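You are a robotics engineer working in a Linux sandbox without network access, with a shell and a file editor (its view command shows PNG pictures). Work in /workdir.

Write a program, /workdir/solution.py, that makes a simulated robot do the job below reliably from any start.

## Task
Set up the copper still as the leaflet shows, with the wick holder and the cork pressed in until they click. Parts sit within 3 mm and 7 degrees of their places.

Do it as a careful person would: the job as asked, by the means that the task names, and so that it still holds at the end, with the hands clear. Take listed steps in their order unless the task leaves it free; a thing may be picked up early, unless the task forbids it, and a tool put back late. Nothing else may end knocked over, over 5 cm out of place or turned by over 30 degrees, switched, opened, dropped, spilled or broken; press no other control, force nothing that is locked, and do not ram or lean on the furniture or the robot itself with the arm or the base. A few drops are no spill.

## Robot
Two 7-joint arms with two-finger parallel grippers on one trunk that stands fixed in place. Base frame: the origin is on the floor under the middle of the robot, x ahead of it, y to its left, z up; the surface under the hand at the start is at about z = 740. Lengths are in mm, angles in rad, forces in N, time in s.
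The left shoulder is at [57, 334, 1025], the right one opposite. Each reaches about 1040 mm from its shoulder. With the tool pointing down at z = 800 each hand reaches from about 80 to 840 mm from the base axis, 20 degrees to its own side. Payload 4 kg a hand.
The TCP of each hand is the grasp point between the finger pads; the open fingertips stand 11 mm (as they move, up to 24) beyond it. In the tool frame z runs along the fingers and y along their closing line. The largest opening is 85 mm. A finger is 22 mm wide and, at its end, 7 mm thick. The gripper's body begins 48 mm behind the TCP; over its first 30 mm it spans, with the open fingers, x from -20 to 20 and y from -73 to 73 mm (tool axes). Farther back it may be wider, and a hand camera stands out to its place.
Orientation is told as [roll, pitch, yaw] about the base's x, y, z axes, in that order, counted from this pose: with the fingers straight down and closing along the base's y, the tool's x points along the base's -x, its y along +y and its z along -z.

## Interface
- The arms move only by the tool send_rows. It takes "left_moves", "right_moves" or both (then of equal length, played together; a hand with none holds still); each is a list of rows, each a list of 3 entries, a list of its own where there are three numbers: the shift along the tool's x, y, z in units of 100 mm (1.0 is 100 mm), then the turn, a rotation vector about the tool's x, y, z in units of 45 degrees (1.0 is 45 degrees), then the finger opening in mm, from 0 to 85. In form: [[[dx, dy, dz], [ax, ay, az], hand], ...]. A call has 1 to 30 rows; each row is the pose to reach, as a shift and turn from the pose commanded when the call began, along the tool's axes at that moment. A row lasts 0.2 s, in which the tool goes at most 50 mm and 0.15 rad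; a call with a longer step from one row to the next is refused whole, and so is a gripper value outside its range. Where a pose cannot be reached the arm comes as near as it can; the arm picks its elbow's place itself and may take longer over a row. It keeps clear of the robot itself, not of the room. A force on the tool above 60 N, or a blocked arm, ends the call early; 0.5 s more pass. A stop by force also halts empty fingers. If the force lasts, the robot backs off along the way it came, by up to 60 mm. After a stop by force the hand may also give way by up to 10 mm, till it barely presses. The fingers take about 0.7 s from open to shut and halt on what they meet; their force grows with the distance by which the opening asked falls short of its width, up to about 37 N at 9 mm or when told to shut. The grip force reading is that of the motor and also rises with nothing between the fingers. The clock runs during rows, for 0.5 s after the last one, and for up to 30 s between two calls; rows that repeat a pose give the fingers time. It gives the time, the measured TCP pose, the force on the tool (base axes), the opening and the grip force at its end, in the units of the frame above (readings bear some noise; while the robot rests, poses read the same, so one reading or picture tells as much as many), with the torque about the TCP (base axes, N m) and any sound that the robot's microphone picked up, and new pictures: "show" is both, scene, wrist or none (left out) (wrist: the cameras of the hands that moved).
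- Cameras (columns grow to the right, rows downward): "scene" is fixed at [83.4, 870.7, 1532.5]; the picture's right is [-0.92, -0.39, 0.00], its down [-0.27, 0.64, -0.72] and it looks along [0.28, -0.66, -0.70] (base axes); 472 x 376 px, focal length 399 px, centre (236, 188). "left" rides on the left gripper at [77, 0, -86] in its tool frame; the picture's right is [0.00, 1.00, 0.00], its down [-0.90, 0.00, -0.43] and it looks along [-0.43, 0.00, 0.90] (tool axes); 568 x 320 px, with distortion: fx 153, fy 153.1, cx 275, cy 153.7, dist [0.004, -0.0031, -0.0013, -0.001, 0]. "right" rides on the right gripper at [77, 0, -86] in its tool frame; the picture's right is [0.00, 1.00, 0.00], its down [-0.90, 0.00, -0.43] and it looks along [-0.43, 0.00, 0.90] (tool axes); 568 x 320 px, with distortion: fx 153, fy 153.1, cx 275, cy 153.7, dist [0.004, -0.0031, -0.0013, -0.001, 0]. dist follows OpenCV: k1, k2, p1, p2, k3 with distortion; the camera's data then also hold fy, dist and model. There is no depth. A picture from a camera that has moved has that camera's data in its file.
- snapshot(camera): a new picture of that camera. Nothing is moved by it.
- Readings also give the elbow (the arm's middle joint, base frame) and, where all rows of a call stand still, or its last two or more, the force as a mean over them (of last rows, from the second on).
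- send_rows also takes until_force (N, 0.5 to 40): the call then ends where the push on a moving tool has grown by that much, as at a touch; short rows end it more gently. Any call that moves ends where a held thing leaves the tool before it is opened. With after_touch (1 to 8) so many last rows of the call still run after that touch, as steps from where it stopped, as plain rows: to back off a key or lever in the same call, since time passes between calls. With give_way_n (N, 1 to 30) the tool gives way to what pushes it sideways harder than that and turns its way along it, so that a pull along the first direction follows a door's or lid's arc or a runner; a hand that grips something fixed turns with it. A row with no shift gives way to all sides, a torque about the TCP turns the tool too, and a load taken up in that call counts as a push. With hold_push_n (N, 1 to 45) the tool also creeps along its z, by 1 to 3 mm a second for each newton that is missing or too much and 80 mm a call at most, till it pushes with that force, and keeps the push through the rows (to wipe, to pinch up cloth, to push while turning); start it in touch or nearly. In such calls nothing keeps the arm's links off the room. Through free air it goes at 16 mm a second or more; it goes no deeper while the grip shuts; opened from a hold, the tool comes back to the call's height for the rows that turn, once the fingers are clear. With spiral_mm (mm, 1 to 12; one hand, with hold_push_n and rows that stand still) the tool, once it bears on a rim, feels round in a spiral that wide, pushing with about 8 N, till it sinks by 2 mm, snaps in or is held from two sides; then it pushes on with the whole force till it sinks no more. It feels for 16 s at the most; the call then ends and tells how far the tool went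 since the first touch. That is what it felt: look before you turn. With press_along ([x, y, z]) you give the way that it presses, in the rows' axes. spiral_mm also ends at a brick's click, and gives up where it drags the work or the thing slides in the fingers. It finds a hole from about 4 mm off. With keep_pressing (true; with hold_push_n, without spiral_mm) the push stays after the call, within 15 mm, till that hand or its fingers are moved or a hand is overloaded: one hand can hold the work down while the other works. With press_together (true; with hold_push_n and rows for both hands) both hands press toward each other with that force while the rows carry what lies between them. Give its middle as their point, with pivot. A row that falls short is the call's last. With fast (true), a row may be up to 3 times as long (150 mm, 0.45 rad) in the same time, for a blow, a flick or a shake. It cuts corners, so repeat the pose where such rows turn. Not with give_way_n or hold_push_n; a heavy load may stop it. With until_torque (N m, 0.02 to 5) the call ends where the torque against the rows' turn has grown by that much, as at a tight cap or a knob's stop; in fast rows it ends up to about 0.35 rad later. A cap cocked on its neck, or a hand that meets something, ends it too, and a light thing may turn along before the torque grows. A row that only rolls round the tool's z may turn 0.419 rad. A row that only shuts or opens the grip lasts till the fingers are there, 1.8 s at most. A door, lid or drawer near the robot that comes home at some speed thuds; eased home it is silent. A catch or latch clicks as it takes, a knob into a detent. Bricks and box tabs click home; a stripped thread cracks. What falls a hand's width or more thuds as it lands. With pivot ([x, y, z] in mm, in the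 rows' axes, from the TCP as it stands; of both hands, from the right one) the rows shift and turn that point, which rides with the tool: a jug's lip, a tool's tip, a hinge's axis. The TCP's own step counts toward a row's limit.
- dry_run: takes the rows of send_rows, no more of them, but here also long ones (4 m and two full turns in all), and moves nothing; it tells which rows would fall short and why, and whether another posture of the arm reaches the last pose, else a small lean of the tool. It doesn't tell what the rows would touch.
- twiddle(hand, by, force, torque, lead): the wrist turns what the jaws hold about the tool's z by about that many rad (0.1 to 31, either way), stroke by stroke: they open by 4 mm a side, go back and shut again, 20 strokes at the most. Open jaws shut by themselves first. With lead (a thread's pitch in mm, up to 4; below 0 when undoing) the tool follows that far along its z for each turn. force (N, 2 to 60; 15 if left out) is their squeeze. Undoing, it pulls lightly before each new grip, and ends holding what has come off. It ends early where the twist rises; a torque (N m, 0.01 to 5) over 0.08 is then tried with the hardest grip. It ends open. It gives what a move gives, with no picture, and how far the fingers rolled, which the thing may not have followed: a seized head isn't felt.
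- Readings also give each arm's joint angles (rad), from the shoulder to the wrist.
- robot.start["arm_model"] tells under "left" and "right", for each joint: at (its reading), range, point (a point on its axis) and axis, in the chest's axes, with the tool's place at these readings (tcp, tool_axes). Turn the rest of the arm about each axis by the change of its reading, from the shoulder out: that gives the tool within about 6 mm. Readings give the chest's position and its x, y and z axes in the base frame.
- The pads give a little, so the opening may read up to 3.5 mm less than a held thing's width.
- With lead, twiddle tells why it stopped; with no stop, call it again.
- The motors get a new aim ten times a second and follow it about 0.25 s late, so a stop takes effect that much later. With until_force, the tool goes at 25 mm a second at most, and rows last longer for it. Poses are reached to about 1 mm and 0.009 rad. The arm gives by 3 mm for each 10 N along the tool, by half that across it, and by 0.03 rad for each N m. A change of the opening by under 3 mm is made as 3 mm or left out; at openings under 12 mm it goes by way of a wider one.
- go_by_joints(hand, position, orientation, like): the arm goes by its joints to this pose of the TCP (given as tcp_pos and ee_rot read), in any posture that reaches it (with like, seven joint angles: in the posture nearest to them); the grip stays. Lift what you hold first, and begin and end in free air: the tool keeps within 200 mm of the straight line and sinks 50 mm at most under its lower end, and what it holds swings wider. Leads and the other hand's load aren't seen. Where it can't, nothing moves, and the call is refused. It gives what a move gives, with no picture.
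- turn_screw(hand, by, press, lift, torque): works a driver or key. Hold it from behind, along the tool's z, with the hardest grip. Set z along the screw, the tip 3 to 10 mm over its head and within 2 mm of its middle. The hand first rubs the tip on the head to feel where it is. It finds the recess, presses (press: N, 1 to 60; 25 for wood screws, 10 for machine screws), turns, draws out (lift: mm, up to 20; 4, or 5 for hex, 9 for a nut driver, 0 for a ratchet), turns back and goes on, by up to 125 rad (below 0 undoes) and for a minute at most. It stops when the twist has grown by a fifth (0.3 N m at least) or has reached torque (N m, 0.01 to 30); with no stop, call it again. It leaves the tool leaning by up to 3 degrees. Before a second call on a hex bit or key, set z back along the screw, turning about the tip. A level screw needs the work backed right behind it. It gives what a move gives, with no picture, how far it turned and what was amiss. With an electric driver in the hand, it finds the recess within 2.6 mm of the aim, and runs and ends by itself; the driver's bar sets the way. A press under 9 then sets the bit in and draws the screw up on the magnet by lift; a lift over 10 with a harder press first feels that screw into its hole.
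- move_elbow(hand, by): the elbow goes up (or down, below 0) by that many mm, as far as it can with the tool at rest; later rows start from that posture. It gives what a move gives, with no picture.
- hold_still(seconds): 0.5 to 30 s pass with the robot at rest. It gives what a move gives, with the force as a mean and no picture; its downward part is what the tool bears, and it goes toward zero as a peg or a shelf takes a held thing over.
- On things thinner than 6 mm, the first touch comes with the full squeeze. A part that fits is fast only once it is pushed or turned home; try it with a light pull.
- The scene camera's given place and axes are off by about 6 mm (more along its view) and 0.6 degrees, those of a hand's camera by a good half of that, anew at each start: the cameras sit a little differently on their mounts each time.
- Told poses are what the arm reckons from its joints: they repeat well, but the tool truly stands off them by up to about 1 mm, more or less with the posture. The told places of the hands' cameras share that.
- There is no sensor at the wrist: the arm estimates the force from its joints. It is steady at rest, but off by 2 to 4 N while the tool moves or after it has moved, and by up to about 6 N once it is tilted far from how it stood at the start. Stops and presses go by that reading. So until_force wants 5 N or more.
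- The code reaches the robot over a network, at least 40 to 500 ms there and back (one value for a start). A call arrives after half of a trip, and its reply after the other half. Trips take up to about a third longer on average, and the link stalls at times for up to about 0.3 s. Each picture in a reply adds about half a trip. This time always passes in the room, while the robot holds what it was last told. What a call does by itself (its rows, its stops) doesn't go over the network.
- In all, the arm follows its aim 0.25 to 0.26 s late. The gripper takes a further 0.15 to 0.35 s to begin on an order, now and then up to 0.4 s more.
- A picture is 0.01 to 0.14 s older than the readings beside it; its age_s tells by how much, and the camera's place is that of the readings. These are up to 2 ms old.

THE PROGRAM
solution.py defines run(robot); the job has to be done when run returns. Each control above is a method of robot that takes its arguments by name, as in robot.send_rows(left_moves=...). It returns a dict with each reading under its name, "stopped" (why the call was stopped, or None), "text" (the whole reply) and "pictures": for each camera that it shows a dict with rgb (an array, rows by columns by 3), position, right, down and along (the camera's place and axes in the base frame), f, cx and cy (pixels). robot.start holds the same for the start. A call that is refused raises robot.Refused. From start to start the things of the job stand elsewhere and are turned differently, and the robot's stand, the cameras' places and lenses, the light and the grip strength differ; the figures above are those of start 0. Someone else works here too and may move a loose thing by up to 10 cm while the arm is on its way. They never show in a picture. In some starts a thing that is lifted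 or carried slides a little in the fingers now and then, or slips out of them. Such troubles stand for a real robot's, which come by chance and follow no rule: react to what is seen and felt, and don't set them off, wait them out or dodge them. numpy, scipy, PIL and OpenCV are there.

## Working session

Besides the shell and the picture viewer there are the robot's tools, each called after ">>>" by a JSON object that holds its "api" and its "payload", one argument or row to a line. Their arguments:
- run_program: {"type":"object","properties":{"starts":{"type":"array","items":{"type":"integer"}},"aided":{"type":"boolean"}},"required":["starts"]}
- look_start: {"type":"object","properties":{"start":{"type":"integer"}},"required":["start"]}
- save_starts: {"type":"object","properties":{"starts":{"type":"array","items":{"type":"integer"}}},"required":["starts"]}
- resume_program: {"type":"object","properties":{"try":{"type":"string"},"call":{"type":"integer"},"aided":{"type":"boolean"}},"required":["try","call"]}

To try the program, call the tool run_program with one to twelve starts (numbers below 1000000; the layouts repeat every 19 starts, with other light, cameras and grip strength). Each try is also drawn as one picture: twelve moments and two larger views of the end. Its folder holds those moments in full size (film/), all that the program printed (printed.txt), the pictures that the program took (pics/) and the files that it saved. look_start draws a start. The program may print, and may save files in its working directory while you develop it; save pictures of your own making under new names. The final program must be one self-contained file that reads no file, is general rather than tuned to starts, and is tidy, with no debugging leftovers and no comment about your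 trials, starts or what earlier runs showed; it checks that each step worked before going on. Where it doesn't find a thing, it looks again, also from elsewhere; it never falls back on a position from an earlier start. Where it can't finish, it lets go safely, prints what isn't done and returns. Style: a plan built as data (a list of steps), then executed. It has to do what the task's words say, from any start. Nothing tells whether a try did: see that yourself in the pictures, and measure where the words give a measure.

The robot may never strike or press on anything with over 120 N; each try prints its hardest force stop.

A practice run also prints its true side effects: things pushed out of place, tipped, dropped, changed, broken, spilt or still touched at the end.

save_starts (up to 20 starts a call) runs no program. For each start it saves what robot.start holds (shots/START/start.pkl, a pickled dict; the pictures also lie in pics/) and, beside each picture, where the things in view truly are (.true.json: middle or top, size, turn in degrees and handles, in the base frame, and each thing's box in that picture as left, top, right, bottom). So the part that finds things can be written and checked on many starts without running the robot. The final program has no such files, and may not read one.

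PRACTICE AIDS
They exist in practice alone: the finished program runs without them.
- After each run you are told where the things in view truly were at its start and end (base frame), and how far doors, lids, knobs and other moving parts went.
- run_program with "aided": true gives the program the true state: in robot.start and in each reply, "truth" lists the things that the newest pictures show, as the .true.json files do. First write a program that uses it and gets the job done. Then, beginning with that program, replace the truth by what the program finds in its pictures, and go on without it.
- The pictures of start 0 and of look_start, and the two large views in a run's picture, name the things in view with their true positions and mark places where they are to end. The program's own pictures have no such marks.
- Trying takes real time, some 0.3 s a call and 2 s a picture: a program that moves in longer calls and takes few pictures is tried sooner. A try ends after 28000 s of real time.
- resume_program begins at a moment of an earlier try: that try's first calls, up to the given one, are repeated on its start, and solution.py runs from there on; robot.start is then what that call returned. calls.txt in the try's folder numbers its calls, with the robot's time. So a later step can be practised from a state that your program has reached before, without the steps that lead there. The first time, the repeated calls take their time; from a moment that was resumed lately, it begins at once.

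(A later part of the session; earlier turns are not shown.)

```bash
cd /workdir; cat src/40_find.py src/45_kit.py src/50_room.py
```

```text
# ---------------------------------------------------------------- finding things by their colours

# Per material: mean and spread of brightness, redness and blueness (logarithmic, against the table's green).
TINTS = [(GREEN, (-0.15, 0.00, 0.00), (0.55, 0.06, 0.06)),
         (WOOD, (0.42, 0.54, -0.08), (0.30, 0.06, 0.06)),
         (WOOD, (0.70, 0.51, -0.17), (0.22, 0.07, 0.05)),
         (COPPER, (0.15, 0.93, -0.35), (0.55, 0.15, 0.13)),
         (COPPER, (-0.75, 1.60, -0.25), (0.50, 0.45, 0.25)),
         (BRASS, (0.25, 0.54, -0.65), (0.55, 0.12, 0.28)),
         (IRON, (-0.75, 0.27, 0.18), (0.40, 0.09, 0.08)),
         (STEEL, (0.62, 0.31, 0.21), (0.35, 0.06, 0.06)),
         (WHITE, (1.38, 0.33, 0.26), (0.27, 0.06, 0.06)),
         (BLUE, (-0.40, -0.06, 1.10), (0.50, 0.16, 0.32)),
         (PURPLE, (0.05, 0.45, 0.73), (0.35, 0.08, 0.17)),
         (HOLE, (-1.50, 0.45, -0.25), (0.45, 0.50, 0.60))]


def materials_in(shot):
    """For each pixel, how much it looks like each material (0 to 255)."""
    logs = np.log(shot.rgb.astype(np.float32) + 6)
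    red, green, blue = np.moveaxis(logs, -1, 0)
    table = (green - red > 0.12) & (green - blue > 0.08) & ~shot.blind
    logs -= np.median(logs[table if table.sum() > 200 else ~shot.blind], axis=0)
    tint = logs @ np.array([[1 / 3, 1, 0], [1 / 3, -1, -1], [1 / 3, 0, 1]], np.float32)
    tint[shot.rgb.min(2) > 243] = (1.15, 0.33, 0.25)      # glare
    likeness = np.zeros((*green.shape, HOLE + 1), np.float32)
    for material, mean, spread in TINTS:
        away = (tint - np.float32(mean)) / np.float32(spread)
        likeness[..., material] += (1 + np.einsum("ijk,ijk->ij", away, away) / 4) ** -3
    likeness /= likeness.sum(2, keepdims=True) + 0.01
    likeness[..., COPPER] += 0.5 * likeness[..., HOLE]
    likeness[..., STEEL] += 0.5 * likeness[..., WHITE]
    return (255 * likeness).astype(np.uint8)


@lru_cache(maxsize=None)
def top_view(shape, rest):
    """Points on what shows of a resting shape from above and on the table round it,
    with their materials and their shares in the whole."""
    rest = np.reshape(rest, (4, 4))
    cloud = carry(rest, shape.points)
    low, high = cloud.min(0)[:2], cloud.max(0)[:2]
    step = max(1.0, (high - low).max() / 150)
    rim = int(np.ceil(max(6.0, shape.reach / 12) / step))
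    ticks = [np.arange(a - step * (rim + 1), b + step * (rim + 2), step) for a, b in zip(low, high)]
    grid = np.stack(np.meshgrid(*ticks, [0.0], indexing="ij"), -1).reshape(-1, 3)
    eye = np.array([*(low + high) / 2, 2e4])
    rays = unit(grid - eye)
    distance, faces = shape.cast(carry(inverse(rest), eye), rays @ rest[:3, :3])
    material = shape.materials[faces]
    solid = (material >= 0).reshape(len(ticks[0]), -1).astype(np.uint8)
    gaps = cv2.distanceTransform(1 - solid, cv2.DIST_L2, 3).ravel()
    grid[material >= 0] = (eye + rays * np.where(material >= 0, distance, 0)[:, None])[material >= 0]
    material[(gaps > rim / 3) & (gaps <= rim)] = GREEN
    chosen, shares = [], []
    for m in np.unique(material[material >= 0]):
        every = np.flatnonzero(material == m)
        some = np.random.default_rng(0).permutation(every)[:90]
        chosen += list(some)
        shares += [(1 if m == GREEN else len(every) / solid.sum()) / len(some)] * len(some)
    return grid[chosen], material[chosen], np.array(shares)


def slide(shape, place, shots, span, hiders=()):
    """Shifts a shape over the table, by the span at most, to where the pictures' colours suit it best:
    its own within its outline, others round it.  Returns how well they do (up to 1) and the pose."""
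    ticks = np.linspace(-span, span, 11 if span else 1)
    shifts = np.stack(np.meshgrid(ticks, ticks, [0.0]), -1).reshape(-1, 1, 3)
    sums, weights = np.zeros((2, len(shifts))), np.full((2, len(shifts)), 8.0)
    for shot in shots:
        flat = shot.project(carry(place, shape.points[::5]))
        low, high = np.clip([flat.min(0), flat.max(0)], -100, 700)
        step = max(np.sqrt(np.prod(high - low + 1)) / 19, 1)
        rim = 1.4 * step + 3
        grid = np.stack(np.meshgrid(*[np.arange(a - rim, b + rim + 1, step) for a, b in zip(low, high)]), -1)
        rays = shot.rays(grid.reshape(-1, 2))
        distance, faces = shape.cast(carry(inverse(place), shot.eye), rays @ place[:3, :3])
        solid, material = faces >= 0, shape.materials[faces]
        gaps = step * cv2.distanceTransform((~solid).reshape(grid.shape[:2]).astype(np.uint8), cv2.DIST_L2, 3).ravel()
        points = shot.eye + rays * np.where(solid, distance, np.linalg.norm(carry(place, shape.middle) - shot.eye))[:, None]
        clear = ~hidden(np.where(solid[:, None], points, shot.eye + 2000 * rays), shot.eye, hiders)
        clear &= (material != STEEL) | ~mirrors_table(
            rays @ place[:3, :3], shape.normals(carry(inverse(place), points), faces), place[2, :3])
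        own = np.setdiff1d(material, (-1, HOLE))
        for k, chosen in enumerate((clear & solid, clear & (gaps > 2.2) & (gaps < rim))):
            pixels = shot.project(points[chosen] + shifts)
            seen = shot.sees(pixels)
            u, v = np.moveaxis(np.round(pixels).astype(int) * seen[..., None], -1, 0)
            shown = shot.materials[v, u] / np.float32(255)
            if k:
                suits = 0.6 * shown[..., GREEN] + 0.4 * (1 - shown[..., own].max(2, initial=0))
            else:
                suits = 0.4 * (1 - shown[..., GREEN]) + 0.6 * shown[:, np.arange(chosen.sum()), material[chosen]]
            sums[k], weights[k] = sums[k] + (suits * seen).sum(1), weights[k] + seen.sum(1)
    scores = (sums / weights).sum(0) - 1
    return scores.max(), shifted(place, shifts[scores.argmax(), 0])


def best_views(shots, cloud, count):
    """The few pictures that show a cloud of points best: whole, from near and steeply."""
    def worth(shot):
        way = shot.eye - cloud.mean(0)
        return shot.sees(shot.project(cloud[::7])).mean() ** 3 * way[2] ** 2 / np.linalg.norm(way) ** 3
    return sorted(shots, key=worth)[::-1][:count]


class Evidence:
    """Which material the pictures show at each cell of a stretch of the table, level by level.
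    Steep and near views count most; what known things cover in a picture doesn't count."""

    def __init__(self, shots, low, high, cell, height, known=(), table=None):
        self.low, self.cell, self.rise = np.array(low, float), cell, 2.4 * cell
        self.counts = np.ceil((np.subtract(high, low)) / cell).astype(int)
        views = []
        for shot in shots:
            rays = shot.rays(np.stack(np.meshgrid(*map(np.arange, shot.size)), -1))
            steep, above = np.maximum(-rays[..., 2], 0.01), shot.eye[2] - TABLE
            weight = steep ** 8 * (300 / above) ** 2
            weight[shot.blind | shot.cover([thing.body.points for thing in known], 1)] = 0
            materials = shot.materials
            if table is not None:      # the walls tell nothing
                lands = shot.eye[:2] + rays[..., :2] * (above / steep)[..., None]
                materials = materials * ((lands > table.min(0) + (-200, 9)) & (lands < table.max(0) - 9)).all(2)[..., None]
            views.append((shot, materials, weight.astype(np.float32)))
        self.levels = np.stack([self._level(views, TABLE + self.rise * k) for k in range(int(height / self.rise) + 2)])
        self.ground = np.ones(self.counts, bool) if table is None else self.inside(table)      # for a thing's middle
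        for thing in known:
            self.rule_out(self.inside(thing.body.points))

    def _level(self, views, z):
        total = np.zeros((*self.counts, HOLE + 1), np.float32)
        weights = np.full(self.counts, 1e-4, np.float32)
        for shot, materials, weight in views:
            span = 2.4 * (shot.eye[2] - z) * np.array([[-1], [1]])
            start, end = np.clip((shot.eye[:2] + span - self.low) / self.cell, 0, self.counts).astype(int)
            if (end > start).all():
                x, y = self.low + start * self.cell
                warp = shot.matrix @ [[0, self.cell, x], [self.cell, 0, y], [0, 0, z], [0, 0, 1]]
                seen, heft = [cv2.warpPerspective(image, warp, tuple(map(int, (end - start)[::-1])),
                                                  flags=cv2.WARP_INVERSE_MAP | cv2.INTER_LINEAR)
                              for image in (materials, weight)]
                window = tuple(map(slice, start, end))
                total[window] += seen * heft[..., None]
                weights[window] += heft
        shares = np.moveaxis(total / weights[..., None], -1, 0) * (100 / 255)
        shares[1:] -= 0.5 * shares[GREEN]
        return shares.astype(np.int8)

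    def table(self):
        """The corners of the rectangle round the largest green patch, or None."""
        mask = cv2.morphologyEx((self.levels[0, GREEN] > 50).astype(np.uint8), cv2.MORPH_OPEN, np.ones((3, 3)))
        _, labels, stats, _ = cv2.connectedComponentsWithStats(mask)
        if len(stats) < 2:
            return None
        cells = np.argwhere(labels == 1 + stats[1:, cv2.CC_STAT_AREA].argmax())
        return self.low + self.cell * cv2.boxPoints(cv2.minAreaRect(cells.astype(np.float32)))

    def inside(self, points):
        """The cells within the convex hull of these points of the room."""
        cells = np.round((points[:, :2] - self.low) / self.cell).astype(np.int32)
        return cv2.fillConvexPoly(np.zeros(self.counts, np.uint8), cv2.convexHull(cells[:, ::-1].copy()), 1) > 0

    def rule_out(self, cells):
        """Nothing more is to be found in these cells."""
        self.levels[:, GREEN, cells] = 80
        self.levels[:, GREEN + 1:, cells] = -50
        self.ground[cells] = False

    def spots(self, count):
        """The middles of the few largest patches on the table that are not green and not yet explained."""
        other = self.levels[1:6, GREEN + 1:].clip(0).sum(1, dtype=np.int16).max(0) > 55
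        mask = cv2.morphologyEx((other & self.ground).astype(np.uint8), cv2.MORPH_OPEN, np.ones((3, 3)))
        _, _, stats, middles = cv2.connectedComponentsWithStats(mask)
        width = np.minimum(stats[1:, cv2.CC_STAT_WIDTH], stats[1:, cv2.CC_STAT_HEIGHT])
        return [np.r_[self.low + self.cell * middles[1 + i, ::-1], TABLE + 15] for i in np.argsort(-width)[:count]]

    def matches(self, shape, rest, period, count):
        """The best few places of a shape that rests so, as (score up to 1, pose).
        period: the turn about the vertical after which it looks the same (0 for any)."""
        points, materials, shares = top_view(shape, tuple(rest.ravel()))
        levels = np.clip(np.round(points[:, 2] / self.rise).astype(int), 0, len(self.levels) - 1)
        main = materials == np.bincount(materials, shares * np.where(materials == HOLE, 0.05, materials != GREEN)).argmax()
        crowd = [np.sort(np.linalg.norm(points[main] - p, axis=1))[:20].sum() for p in points[main]]
        anchor = np.flatnonzero(main)[np.argmin(crowd)]
        stride = 1 + int(shape.reach / 15 / self.cell)
        seeds = cv2.dilate((self.levels[levels[anchor], materials[anchor]] > 25).astype(np.uint8), np.ones((3, 3)))
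        seeded = np.argwhere(seeds[::stride, ::stride]) * stride
        steps = np.array([self.counts[1], 1])
        planes = (levels * (HOLE + 1) + materials) * self.counts.prod()
        turns = max(1, int(period * shape.reach / (1.6 * self.cell * stride)))
        parts = np.float32(np.c_[materials == GREEN, materials != GREEN] * shares[:, None] / 100)
        found = []
        for yaw in np.arange(turns) * period / turns:
            offsets = (points - points[anchor]) @ turn(UP * yaw).T
            middle = np.round(offsets[materials != GREEN, :2].mean(0) / self.cell).astype(int)
            cells = seeded[self.ground.take((seeded + middle) @ steps, mode="clip")]
            picks = (cells @ steps)[:, None] + planes + np.round(offsets[:, :2] / self.cell).astype(int) @ steps
            scores = (self.levels.take(picks, mode="clip") @ parts).clip(0).prod(1)
            origins = self.low + cells * self.cell - (turn(UP * yaw) @ points[anchor])[:2]
            found.append(np.c_[scores, origins, np.full(len(cells), yaw)][np.argsort(-scores)[:400]])
        found, best = np.vstack(found), []
        while len(found) and len(best) < count:
            score, x, y, yaw = found[found[:, 0].argmax()]
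            best.append((score, pose((x, y, TABLE), yaw=yaw) @ rest))
            found = found[(np.hypot(*(found[:, 1:3] - (x, y)).T) > max(12, shape.reach / 3))
                          | (abs(wrap(found[:, 3] - yaw, period or 1)) > 0.7)]
        return best


# ---------------------------------------------------------------- the parts

def rests_of(shape):
    """The poses in which a shape can rest on a flat top, the upright one first."""
    points, middle = shape.points, shape.points.mean(0)
    if len(shape.lathes) == 1 or shape is COIL:
        ways = [np.array([np.sin(a), 0, -np.cos(a)]) for a in np.radians(np.arange(0, 181, 2))]
        points = np.c_[np.hypot(*points[:, :2].T), 0 * points[:, 1], points[:, 2]]
        points, middle = np.vstack([points, points * (-1, 1, 1)]), middle * UP
        heights = ((points - middle) @ np.transpose(ways)).max(0)
        padded = np.r_[heights[1], heights, heights[-2]]
        downs = [way for way, a, b, c in zip(ways, padded, padded[1:], padded[2:]) if a > b <= c]
    else:
        downs = [-UP, UP]
    rests = []
    for down in downs:
        rotation = turn([0, np.arctan2(down[0], -down[2]), 0])
        rests.append(pose(-UP * (points @ rotation.T)[:, 2].min(), rotation))
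    return rests


@dataclass
class Kind:
    """period: the turn about its own axis after which it looks the same (0 for any)."""
    shape: Shape
    period: float = 0.0
    topples: bool = False

    def __post_init__(self):
        self.rests = rests_of(self.shape)
        self.usual = [rest for rest in self.rests if tilt_of(rest) < (1.7 if self.topples else 0.1)]

    def period_at(self, rest):
        return self.period if abs(rest[2, 2]) > 0.99 else 2 * np.pi


THIRD = 2 * np.pi / 3
LEGS_AT, PIPE_AT = [(x, 0, 14) for x in (-47, 0, 47)], (0, 0, 21)
LEG_KIND = Kind(LEG)
KINDS = {
    "leg rack": Kind(joined((LEG_RACK, (0, 0, 0)), *[(LEG, at) for at in LEGS_AT]), 2 * np.pi),
    "pipe rack": Kind(joined((PIPE_RACK, (0, 0, 0)), (PIPE, PIPE_AT)), 2 * np.pi),
    "first leg": LEG_KIND, "second leg": LEG_KIND, "third leg": LEG_KIND, "pipe": Kind(PIPE, 2 * np.pi),
    "boiler": Kind(BOILER), "dome": Kind(DOME), "can": Kind(CAN), "column": Kind(COLUMN),
    "trivet": Kind(TRIVET, THIRD), "tripod": Kind(TRIPOD, THIRD), "basket": Kind(BASKET), "flask": Kind(FLASK),
    "lid": Kind(LID), "lamp": Kind(LAMP), "sieve": Kind(SIEVE), "coil": Kind(COIL, topples=True),
    "funnel": Kind(FUNNEL, topples=True), "thermometer": Kind(THERMOMETER, topples=True),
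    "wick holder": Kind(WICK, topples=True), "cork": Kind(CORK, topples=True)}
RACKS, LEGS, LOOSE = list(KINDS)[:2], list(KINDS)[2:5], list(KINDS)[6:]


# ---------------------------------------------------------------- the room

FAR = 30.0      # clearances are not told apart beyond this


class Trouble(Exception):
    """A step did not go as it should."""


class Obstacle:
    """Points to keep away from, by a margin more than from others."""

    def __init__(self, points, margin=0.0):
        self.points, self.margin = np.asarray(points, np.float32), margin
        self.low, self.high = self.points.min(0) - margin, self.points.max(0) + margin

    def near(self, low, high):
        return (self.low < high + FAR).all() and (self.high > low - FAR).all()


class Thing:
    """A shape at its place in the room."""

    def __init__(self, name, shape, place, margin=0.0):
        self.name, self.shape, self.margin = name, shape, margin
        self.put(place)

    def put(self, place):
        self.pose, self.middle = place, carry(place, self.shape.middle)
        self.body = Obstacle(carry(place, self.shape.points), self.margin)


def box_clearance(boxes, points):
    """The least distance from boxes to points, below 0 where a point is inside one."""
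    points = points[((points > boxes[:, 0].min(0) - FAR) & (points < boxes[:, 1].max(0) + FAR)).all(1)]
    if not len(points):
        return FAR
    outside = [np.abs(points[:, k, None] - boxes[:, :, k].mean(1)) - np.ptp(boxes[:, :, k], axis=1) / 2
               for k in range(3)]
    return np.maximum(np.maximum(outside[0], outside[1]), outside[2]).min()


class Room:
    """The table, the walls to its right and behind it, and the things on it that are not in a hand."""

    def __init__(self, table):
        self.table, self.things = table, {}
        self.floor = TABLE + 280      # all that has not been found yet is taken to be lower than this
        sides = [(a + b) / 2 for a, b in zip(table, np.roll(table, 1, axis=0))]
        outward = unit(sides - table.mean(0))
        self.walls = [(outward[i], outward[i] @ sides[i]) for i in (outward[:, 1].argmin(), outward[:, 0].argmax())]

    def add(self, thing):
        self.things[thing.name] = thing
        return thing

    def bodies(self, skip=()):
        return [thing.body for thing in self.things.values() if thing not in skip]

    def within(self, point, margin=0.0):
        return cv2.pointPolygonTest(self.table.astype(np.float32), tuple(map(float, point[:2])), True) >= margin

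    def wall_clearance(self, points):
        sill = np.where(points[:, 2] > TABLE + 230, 28, 8)
        return min((offset - points[:, :2] @ normal - sill).min() for normal, offset in self.walls)

    def clearance(self, tool, boxes, obstacles):
        """How far boxes that ride with the tool stay from the table, the walls and these obstacles."""
        points = carry(tool, corners(boxes).reshape(-1, 3))
        low, high, back = points.min(0), points.max(0), inverse(tool).astype(np.float32)
        least = min(FAR, 3 * (low[2] - self.floor), self.wall_clearance(points))
        for obstacle in obstacles:
            if least > 0 and obstacle.near(low, high):
                local = obstacle.points @ back[:3, :3].T + back[:3, 3]
                grown = np.float32(boxes + [[-obstacle.margin], [obstacle.margin]])
                least = min(least, box_clearance(grown, local))
        return least

    def arm_clearance(self, spine, obstacles, radius=52.0):
        """The same for an arm that runs through these points."""
        least = min(FAR, self.wall_clearance(spine) - radius)
        for start, end in zip(spine, spine[1:]):
            low, high, along = np.minimum(start, end) - radius, np.maximum(start, end) + radius, end - start
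            for obstacle in obstacles:
                if obstacle.near(low, high):
                    offsets = obstacle.points - start
                    offsets -= np.outer(np.clip(offsets @ along / (along @ along), 0, 1), along)
                    least = min(least, np.sqrt((offsets ** 2).sum(1).min()) - radius - obstacle.margin)
        return least
```

```bash
cd /workdir; cat src/60_hand.py src/65_search.py src/70_survey.py
```

```text
# ---------------------------------------------------------------- arms

WRIST = np.array([0.0, 0.0, -310.0])      # where the wrist's axes meet, in the tool's frame
ROOMY = 10.0                              # the clearance that is kept on the way
LEEWAY = 0.2                              # the angle that is kept from the joints' ends


class Dropped(Trouble):
    """What the hand held has left it."""


class Chain:
    """An arm's joints, to foresee its postures."""

    def __init__(self, model, chest):
        self.rest, self.limits = np.array(model["at"]), np.array(model["range"])
        self.points, self.axes = np.array(model["point"]) + chest, unit(model["axis"])
        self.tool = pose(np.array(model["tcp"]) + chest, np.array(model["tool_axes"]).T)
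        self.shoulder = np.r_[self.points[0, :2], self.points[1, 2]]
        self.upper, self.lower = np.linalg.norm(self.points[[3, 5]] - self.points[[1, 3]], axis=1)

    def forward(self, joints):
        """The tool's pose, and a point on each joint's axis with that axis."""
        rotation, shift, points, axes = np.eye(3), np.zeros(3), [], []
        for point, axis, angle in zip(self.points, self.axes, joints - self.rest):
            points.append(rotation @ point + shift)
            axes.append(rotation @ axis)
            rotation = rotation @ turn(axis * angle)
            shift = points[-1] - rotation @ point
        return pose(shift, rotation) @ self.tool, np.array(points), np.array(axes)

    def spine(self, joints):
        return self.forward(joints)[1][[1, 3, 5, 6]]

    def in_reach(self, goal):
        return 265 < np.linalg.norm(carry(goal, WRIST) - self.shoulder) < self.upper + self.lower - 16

    def step(self, joints, goal, free=1.0):
        """The least change of the free joints that brings the tool to a goal close by, or None."""
        for _ in range(10):
            tool, points, axes = self.forward(joints)
            miss = np.r_[(goal[:3, 3] - tool[:3, 3]) / 300, cv2.Rodrigues(goal[:3, :3] @ tool[:3, :3].T)[0][:, 0]]
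            if np.linalg.norm(miss) < 3e-3:
                return joints
            rates = np.vstack([np.cross(axes, tool[:3, 3] - points).T / 300, axes.T]) * free
            change = rates.T @ np.linalg.solve(rates @ rates.T + 1e-4 * np.eye(6), miss)
            joints = joints + change / max(1, 2 * np.abs(change).max())
        return None

    def posture(self, goal):
        """The joints that bring the tool to the goal with the elbow straight up, or None."""
        if not self.in_reach(goal):
            return None
        out = carry(goal, WRIST) - self.shoulder
        a, b, c = self.upper, self.lower, np.linalg.norm(out)
        pitch = np.arccos(out[2] / c) - np.arccos((a * a + c * c - b * b) / (2 * a * c))
        bend = np.arccos((c * c - a * a - b * b) / (2 * a * b))
        point = np.arctan2(goal[:2, 2] @ unit(out[:2]), goal[2, 2]) % (2 * np.pi)
        joints = np.array([np.arctan2(out[1], out[0]) * self.axes[0, 2], pitch, 0, bend, 0, point - pitch - bend, 0])
        tool, _, axes = self.forward(joints)
        joints[6] = np.arctan2(np.cross(tool[:3, 0], goal[:3, 0]) @ axes[6], tool[:3, 0] @ goal[:3, 0])
        joints = self.step(joints, goal, np.arange(7) != 2)
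        return None if joints is None else wrap(joints)

    def leeway(self, joints):
        """The least angle that is left to any joint's end; a stretched elbow or wrist counts as one."""
        if joints is None:
            return -1.0
        return min((joints - self.limits[:, 0]).min(), (self.limits[:, 1] - joints).min(),
                   joints[3] - 0.15, joints[5] - 0.1)


def between(start, goal, pace, swing=0.14):
    """Evenly spaced poses after the start up to the goal, at most a pace and a swing apart."""
    shift, spin = goal[:3, 3] - start[:3, 3], turn_vector(goal[:3, :3] @ start[:3, :3].T)
    count = max(1, int(np.ceil(max(np.linalg.norm(shift) / pace, np.linalg.norm(spin) / swing))))
    return [pose(start[:3, 3] + shift * s, turn(spin * s) @ start[:3, :3])
            for s in np.arange(1, count + 1) / count]


def sweep(start, goal, corners_on_way, yaw, pace):
    """Poses from the start over some points to the goal, resting a row at each of them.  The tool turns
    on the legs that are not upright, going round the vertical by the given yaw."""
    points = np.array([start[:3, 3], *corners_on_way, goal[:3, 3]])
    legs = np.diff(points, axis=0)
    level = np.linalg.norm(legs[:, :2], axis=1) + 1e-3 * (np.arange(len(legs)) == len(legs) // 2)
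    marks = np.r_[0, np.cumsum(level) / level.sum()]
    lean = turn_vector(turn(-UP * yaw) @ goal[:3, :3] @ start[:3, :3].T)
    poses = []
    for point, leg, first, last in zip(points, legs, marks, marks[1:]):
        count = np.ceil(max(np.linalg.norm(leg) / pace, (last - first) * np.linalg.norm(UP * yaw + lean) / 0.125))
        for s in np.arange(1, count + 1) / max(count, 1):
            share = first + s * (last - first)
            poses.append(pose(point + s * leg, turn(UP * yaw * share) @ turn(lean * share) @ start[:3, :3]))
        poses += poses[-1:] * int(count > 0)
    return poses[:-1] or [goal]


class Link:
    """The robot, and the newest of its readings."""

    def __init__(self, robot):
        self.robot, self.readings = robot, robot.start

    def call(self, control, **arguments):
        try:
            reply = getattr(self.robot, control)(**arguments)
        except self.robot.Refused as reason:
            raise Trouble(f"{control} was refused: {reason}") from reason
        if "left_tcp_pos" in reply:
            self.readings = reply
        return reply


class Hand:
    """One arm with its gripper and camera.  It moves only while the other one is parked."""

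    def __init__(self, link, name):
        self.link, self.name, self.mount = link, name, Mount()
        self.side = 1 if name == "left" else -1
        self.chain = Chain(link.readings["arm_model"][name], np.array(link.readings["chest position"]))
        self.aim, self.opening = self.pose, 85.0
        self.room = self.other = self.load = self.hold = None
        self.home = pose((345, 55 + 345 * self.side, 1070), tool_axes(self.side * np.pi / 2))
        spine = np.vstack([self.chain.spine(self.chain.posture(self.home)), self.home[:3, 3]])
        self.parked = Obstacle([*np.vstack([np.linspace(a, b, 12) for a, b in zip(spine, spine[1:])]),
                                *carry(self.home, [(50, 0, -90), (50, 0, -160), (0, 25, -60), (0, -25, -60)])], 55)
        self.foot = Obstacle(self.chain.shoulder + np.outer(np.arange(-300, 30, 30), UP), 60)
        self.at_home = False

    def reading(self, what):
        return np.array(self.link.readings[f"{self.name}_{what}"], float)

    @property
    def pose(self):
        return pose(self.reading("tcp_pos"),
                    Rotation.from_euler("xyz", self.reading("ee_rot")).as_matrix() @ tool_axes(0))

    @property
    def gap(self):
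        return float(self.reading("finger_gap"))

    # -- what is in the way

    def boxes(self, gap=None):
        """Boxes round the hand at this opening; if none is given, as it is, with its load."""
        boxes = [finger_boxes(self.gap if gap is None else gap), HAND_BOXES]
        if gap is None and self.load:
            points = self.load.shape.points
            for slab in np.array_split(carry(self.hold, points[np.argsort(points[:, 2])]), 3):
                boxes.append([[slab.min(0), slab.max(0)]])
        return np.vstack(boxes)

    def clearance(self, tool, boxes, skip=()):
        return self.room.clearance(tool, boxes, [*self.room.bodies(skip), self.other.parked, self.other.foot, self.foot])

    def ease(self, joints):
        """The leeway of a posture; below 0 if the arm comes too near to something in it."""
        leeway = self.chain.leeway(joints)
        if leeway > 0 and self.room.arm_clearance(self.chain.spine(joints), [*self.room.bodies(), self.other.parked]) < 5:
            return -1.0
        return leeway

    def passable(self, poses):
        """Whether the hand can go through these poses from where it is."""
        boxes, joints = self.boxes(), self.reading("joint angles")
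        if not all(map(self.chain.in_reach, poses[2:])):
            return False
        fine = [p for a, b in zip([self.aim, *poses], poses) for p in between(a, b, 2 * ROOMY)]
        at_first = self.clearance(self.aim, boxes)
        if any(self.clearance(p, boxes) < min(ROOMY, at_first - 1 + 2 * i) for i, p in enumerate(fine)):
            return False
        least = min(LEEWAY / 2, self.ease(joints) - 0.02)
        for p in poses:
            joints = self.chain.step(joints, p)
            if joints is None or self.ease(joints) < least:
                return False
        return True

    def route(self, goal, patience=0):
        """Rows that lead to the goal, as low and as short as there is room for, or None."""
        there = self.chain.posture(goal)
        if there is None:
            return None
        here, start = self.reading("joint angles"), self.aim
        swing = (there - here) @ (1, 0, -1, 0, 0, 0, 1) * self.chain.axes[0, 2]      # roughly the turn about the vertical
        yaw = swing + wrap(np.arctan2(*goal[1::-1, 1]) - np.arctan2(*start[1::-1, 1]) - swing)
        a, b = start[:3, 3], goal[:3, 3]
        top = max(a[2], b[2])
        ways = [[]] + [[(*a[:2], top + up), (*b[:2], top + up)] for up in (0, 35, 70, 120, 180)]
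        chance = np.random.default_rng(0)
        detours = []
        for _ in range(patience):
            bearing, out = self.side * chance.uniform(-1.1, 0.5), chance.uniform(300, 580)
            hub = (*(self.chain.shoulder[:2] + out * np.array([np.cos(bearing), np.sin(bearing)])),
                   chance.uniform(860, 1130))
            detours.append([a + UP * chance.choice([0, 30, 70]), hub, b + UP * chance.choice([0, 30, 70])])
        detours.sort(key=lambda way: np.linalg.norm(np.diff([a, *way, b], axis=0), axis=1).sum())
        for way in ways + detours:
            poses = sweep(start, goal, way, yaw, 36 if self.load else 46)
            if self.passable(poses):
                return poses
        return None

    # -- moving

    def send(self, poses, **options):
        """One call of rows.  Returns the reply; "done" in it tells that no stop or limit cut it short."""
        steps = [inverse(self.aim) @ p for p in poses]
        rows = [[(s[:3, 3] / 100).tolist(), (turn_vector(s[:3, :3]) / (np.pi / 4)).tolist(), float(self.opening)]
                for s in steps]
        reply = self.link.call("send_rows", **{f"{self.name}_moves": rows}, **options)
        reply["done"] = not reply["stopped"] and "out of reach" not in reply["text"]
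        self.aim = poses[-1] if reply["done"] and "hold_push_n" not in options else self.pose
        self.at_home = False
        if self.load and "left the tool" in (reply["stopped"] or ""):
            raise Dropped(f"the {self.load.name} slipped out of the fingers")
        return reply

    def follow(self, poses):
        for first in range(0, len(poses), 23):
            reply = self.send(poses[first:first + 23])
            if not reply["done"]:
                raise Trouble(f"the {self.name} arm was stopped: {reply['stopped'] or 'out of reach'}")

    def go(self, goal, pace=40.0):
        """Straight to a pose close by."""
        self.follow(between(self.aim, goal, pace))

    def settle_elbow(self, goal):
        """By the joints to the goal, with the elbow straight up."""
        turned_by = Rotation.from_matrix(goal[:3, :3] @ tool_axes(0)).as_euler("xyz")
        reply = self.link.call("go_by_joints", hand=self.name, position=goal[:3, 3].tolist(),
                               orientation=turned_by.tolist(), like=self.chain.posture(goal).tolist())
        self.aim = self.pose if reply["stopped"] else goal

    def travel(self, goal, poses=None):
        """To any pose in free air."""
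        self.other.park()
        poses = poses or self.route(goal, 60)
        if not poses:
            raise Trouble(f"the {self.name} arm finds no free way")
        self.follow(poses)
        if abs(self.reading("joint angles")[2]) > 0.5 and self.clearance(goal, self.boxes()) > 2 * ROOMY:
            self.settle_elbow(goal)

    def park(self):
        if not self.at_home:
            self.follow(self.route(self.home, 100) or between(self.aim, self.home, 20))
            self.settle_elbow(self.home)
            self.at_home = True

    def grip(self, opening):
        self.opening = opening
        return self.send([self.aim])

    # -- looking

    def look(self):
        reply = self.link.call("snapshot", camera=self.name)
        shot = Shot(reply["pictures"][self.name], self.pose, self.gap, self.mount)
        if self.load:
            shot.blind |= shot.cover([carry(shot.tool @ self.hold, self.load.shape.points)], 2)
        return shot

    def look_at(self, target, distance, slant=0.0, facing=None):
        """A picture of a point from about that distance, along a line about that far off the vertical,
        if it can be had.  facing: the yaw that the line should have."""
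        self.other.park()
        options = []
        for yaw, far, off, steep in itertools.product(
                np.arange(12) * np.pi / 6 + (facing or 0), (1, 1.25, 1.6, 2.1),
                (-0.05, 0.12) if self.load else (-0.15, -0.45, 0.1), {slant, -slant, 0.3, -0.3, 0.6, -0.6, 0.9}):
            axes = tool_axes(yaw, steep + off)
            line = turn(UP * yaw) @ (np.sin(steep), 0, -np.cos(steep))
            tool = pose(target - far * distance * line - axes @ CAMERA_AT, axes)
            cost = (2.5 * np.log(far) + 3.5 * abs(abs(steep) - slant) + 0.5 * abs(off + 0.1) + 0.3 * abs(steep + off)
                    + np.linalg.norm(tool[:3, 3] - self.aim[:3, 3]) / 600
                    + (0.12 * (3 - np.trace(axes.T @ self.aim[:3, :3])) if facing is None
                       else 1.2 * abs(wrap(yaw + np.pi * (steep < 0) - facing))))
            if self.chain.in_reach(tool):
                options.append((cost, tool))
        boxes, tries = self.boxes(), 0
        for _, tool in sorted(options, key=lambda option: option[0]):
            if self.clearance(tool, boxes) > ROOMY + 2 and self.ease(self.chain.posture(tool)) > LEEWAY + 0.1:
                poses, tries = self.route(tool, 10), tries + 1
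                if poses:
                    self.travel(tool, poses)
                    return self.look()
                if tries > 12:
                    break
        raise Trouble(f"the {self.name} camera can't get a view")


# ---------------------------------------------------------------- telling the parts apart

ON_TABLE = np.array([1, 1, 0, 0, 0, 0])
TURNING = np.array([0, 0, 0, 0, 0, 1])
LIKELY, SURE = 0.33, 0.45      # qualities of a match


def home_in(kind, place, shots, hiders, span=None):
    """From a rough place of a resting part to the true one; returns the quality (up to 1) and the pose."""
    shape, turns = kind.shape, kind.period_at(place) > 0
    shots = best_views(shots, carry(place, shape.points), 3)
    suits, place = slide(shape, place, shots, span or 6 + shape.reach / 4, hiders)
    if suits < 0.15:
        return 0.0, place
    if turns:
        centre = carry(place, shape.points.mean(0))
        place = max((slide(shape, moved(place, TURNING * yaw * min(0.3, 12 / shape.reach), centre), shots, 5, hiders)
                     for yaw in (-1, -0.5, 0, 0.5, 1)), key=first)[1]
    place, support = fit(shape, place, shots, 4 * ON_TABLE + 0.15 * TURNING * turns, hiders, (2.5, 2, 1.5, 1, 1))
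    return (support + slide(shape, place, shots, 0, hiders)[0]) / 2, place


def poses_at(kind, rests, spot, shots, hiders):
    """The three ways of resting with its middle near a spot that suit the pictures best."""
    shots, tried = best_views(shots, spot + kind.shape.points - kind.shape.middle, 2), []
    for rest in rests:
        for yaw in np.arange(0, kind.period_at(rest) + 0.01, min(0.55, 20 / kind.shape.reach)):
            place = pose(yaw=yaw) @ rest
            place[:3, 3] += np.r_[(spot - carry(place, kind.shape.middle))[:2], TABLE]
            tried.append(slide(kind.shape, place, shots, 6 + kind.shape.reach / 4, hiders))
            if tried[0][0] < 0 and len(tried) > 3 and max(tried, key=first)[0] < 0:
                break
    return [place for _, place in sorted(tried, key=first)[-3:]]


def guesses_for(name, rests, evidence, shots, hiders):
    """Places where a part may be, as (quality, thing)."""
    kind, places = KINDS[name], []
    for rest in rests:
        places += [place for score, place in evidence.matches(kind.shape, rest, kind.period_at(rest), 3) if score > 0.04]
    if kind.shape.reach < 40 and len(rests) > 1:
        spots = []
        for middle in [carry(place, kind.shape.middle) for place in places] + evidence.spots(2):
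            if all(np.linalg.norm((middle - spot)[:2]) > 12 for spot in spots):
                spots.append(middle)
        places = [place for spot in spots for place in poses_at(kind, rests, spot, shots, hiders)]
    else:
        places += [moved(place, TURNING * np.pi, carry(place, kind.shape.middle))
                   for place in places if kind.period_at(place) > THIRD]
    fits = [home_in(kind, place, shots, hiders) for place in places]
    return [(quality, Thing(name, kind.shape, place)) for quality, place in fits if quality > LIKELY]


def overlap(one, other):
    """Whether the middle of the smaller of two things lies within the larger one, seen from above."""
    small, large = sorted((one, other), key=lambda thing: thing.shape.reach)
    hull = cv2.convexHull(np.ascontiguousarray(large.body.points[:, :2]))
    return cv2.pointPolygonTest(hull, tuple(map(float, small.middle[:2])), True) > -2


def identify(names, evidence, shots, known, any_rest=False):
    """Finds these parts one by one, the surest first; returns them as (quality, thing)."""
    found, guesses, known = [], {}, list(known)
    while True:
        missing = [name for name in names if all(name != thing.name for _, thing in found)]
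        for name in missing:
            if name not in guesses:
                rests = KINDS[name].rests if any_rest else KINDS[name].usual
                guesses[name] = [guess for guess in guesses_for(name, rests, evidence, shots, known)
                                 if not any(overlap(guess[1], other) for other in known)]
        if not any(guesses[name] for name in missing):
            return found
        found.append(max((guess for name in missing for guess in guesses[name]), key=first))
        known.append(found[-1][1])
        known[-1].q = (found[-1][0], sorted([(round(g[0], 2), g[1].name) for n in missing for g in guesses[n] if overlap(g[1], known[-1]) and (g[1].name != known[-1].name or g[1].pose[:3, 2] @ known[-1].pose[:3, 2] < 0.9 or 'rack' in g[1].name and g[1].pose[:3, 0] @ known[-1].pose[:3, 0] < 0.9)])[-1:])  # DEV
        evidence.rule_out(evidence.inside(known[-1].body.points))
        guesses = {name: [guess for guess in guesses[name] if not overlap(guess[1], known[-1])] for name in missing}
        if max((guess[0] for rest in guesses.values() for guess in rest), default=0) < SURE + 0.1:
            guesses = {name: rest for name, rest in guesses.items() if rest and max(rest, key=first)[0] > SURE}


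# ---------------------------------------------------------------- getting to know the table

def best_fit(evidence, shots, shape, rest, period, outline=None, count=4):
    """Of a large shape's likeliest places the one where its edges fit best, as (quality, pose)."""
    found = [(0.0, None)]
    for score, place in evidence.matches(shape, rest, period, count):
        place, support = fit(outline or shape, place, shots, 15 * ON_TABLE + 0.1 * TURNING, spreads=(4, 3, 2, 1.5, 1))
        found.append((score + support, place))
    return max(found, key=lambda pair: pair[0])


class Crew:
    """Both hands, and what is known of the room."""

    def __init__(self, robot):
        self.link = Link(robot)
        self.hands = [Hand(self.link, "left"), Hand(self.link, "right")]
        self.hands[0].other, self.hands[1].other = self.hands[::-1]
        self.room = None

    def nearest(self, point):
        return sorted(self.hands, key=lambda hand: np.linalg.norm(point[:2] - hand.chain.shoulder[:2]))

    def overview(self):
        """Finds the table, the leaflet and the board from high above."""
        shots = [hand.look() for hand in self.hands]
        for hand in self.hands:
            hand.settle_elbow(hand.home)
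            hand.at_home = True
            shots.append(hand.look())
        for slant in (0.6, 0.9, 0.3):
            self.know_table(Evidence(shots, (0, -1000), (1400, 1100), 6, 0).table())
            middle = self.room.table.mean(0)
            for hand in self.hands:
                shots.append(hand.look_at(np.r_[middle + (120, 130 * hand.side), TABLE + 60], 450, slant, -0.4 * hand.side))
            evidence = Evidence(shots, (0, -1000), (1400, 1100), 6, 110)
            self.know_table(evidence.table())
            evidence.rule_out(~evidence.inside(self.room.table))
            upright, leaflet = best_fit(evidence, shots, LEAFLET_FOOT, pose(yaw=-0.7) @ LEAFLET_REST, 1.4, LEAFLET)
            flat, board = best_fit(evidence, shots, BOARD, np.eye(4), 2 * np.pi)
            print("overview", self.room.table.min(0).round(), self.room.table.max(0).round(), round(upright, 2), leaflet[:2, 3].round(), round(flat, 2), board[:2, 3].round(), round(np.degrees(yaw_of(board))))  # DEV
            if min(upright, flat) > 0.8:
                self.room.add(Thing("leaflet", LEAFLET, leaflet, 8))
                self.room.add(Thing("board", BOARD, board))
                self.room.floor = TABLE + 100
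                return
        raise Trouble("the board or the leaflet is not to be seen")

    def know_table(self, table):
        if table is None:
            raise Trouble("the table is not to be seen")
        self.room = Room(table)
        for hand in self.hands:
            hand.room = self.room

    def calibrate(self, hand):
        """Corrects how the hand's camera sits, by views of the board from several sides."""
        board = self.room.things["board"]
        bearing = np.arctan2(*(board.middle - hand.chain.shoulder)[1::-1])
        shots = [hand.look_at(board.middle, 210, slant, bearing + hand.side * yaw)
                 for yaw, slant in ((0.6, 0.7), (1.6, 0.15), (3.0, 0.0), (4.4, 0.3), (5.5, 0.55))]
        fits = []
        for flip in (0, np.pi):
            hand.mount.fix = np.eye(4)
            place, support = fit(BOARD, board.pose @ pose(yaw=flip), shots, 10 * ON_TABLE + 0.05 * TURNING,
                                 mount=hand.mount, spreads=(9, 7, 6, 5, 4, 3, 2, 1.5, 1, 1, 0.7))
            fits.append((support, place, hand.mount.fix))
        support, place, hand.mount.fix = max(fits, key=lambda result: result[0])
        print("calibrate", [round(f[0], 2) for f in fits], place[:2, 3].round(1), hand.mount.fix[:3, 3].round(1), np.degrees(turn_vector(hand.mount.fix[:3, :3])).round(2))  # DEV
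        board.put(place)
        return shots

    def scan(self, hand):
        """Pictures from above of the hand's half of the table."""
        low, high = self.room.table.min(0), self.room.table.max(0)
        leaflet, shots = self.room.things["leaflet"], []
        for column, y in enumerate((low[1] + high[1]) / 2 + hand.side * np.array([95, 290, 485])):
            for x in (low[0] + np.array([90, 275, 460]))[::1 if column % 2 else -1]:
                target = np.array([x, y, TABLE + 20])
                behind, beside, _ = carry(inverse(pose(leaflet.pose[:3, 3], yaw=yaw_of(leaflet.pose))), target)
                if abs(beside) < 210 and behind > -40:
                    target[0] -= behind + 40
                shots.append(hand.look_at(target, 235))
        return shots
```

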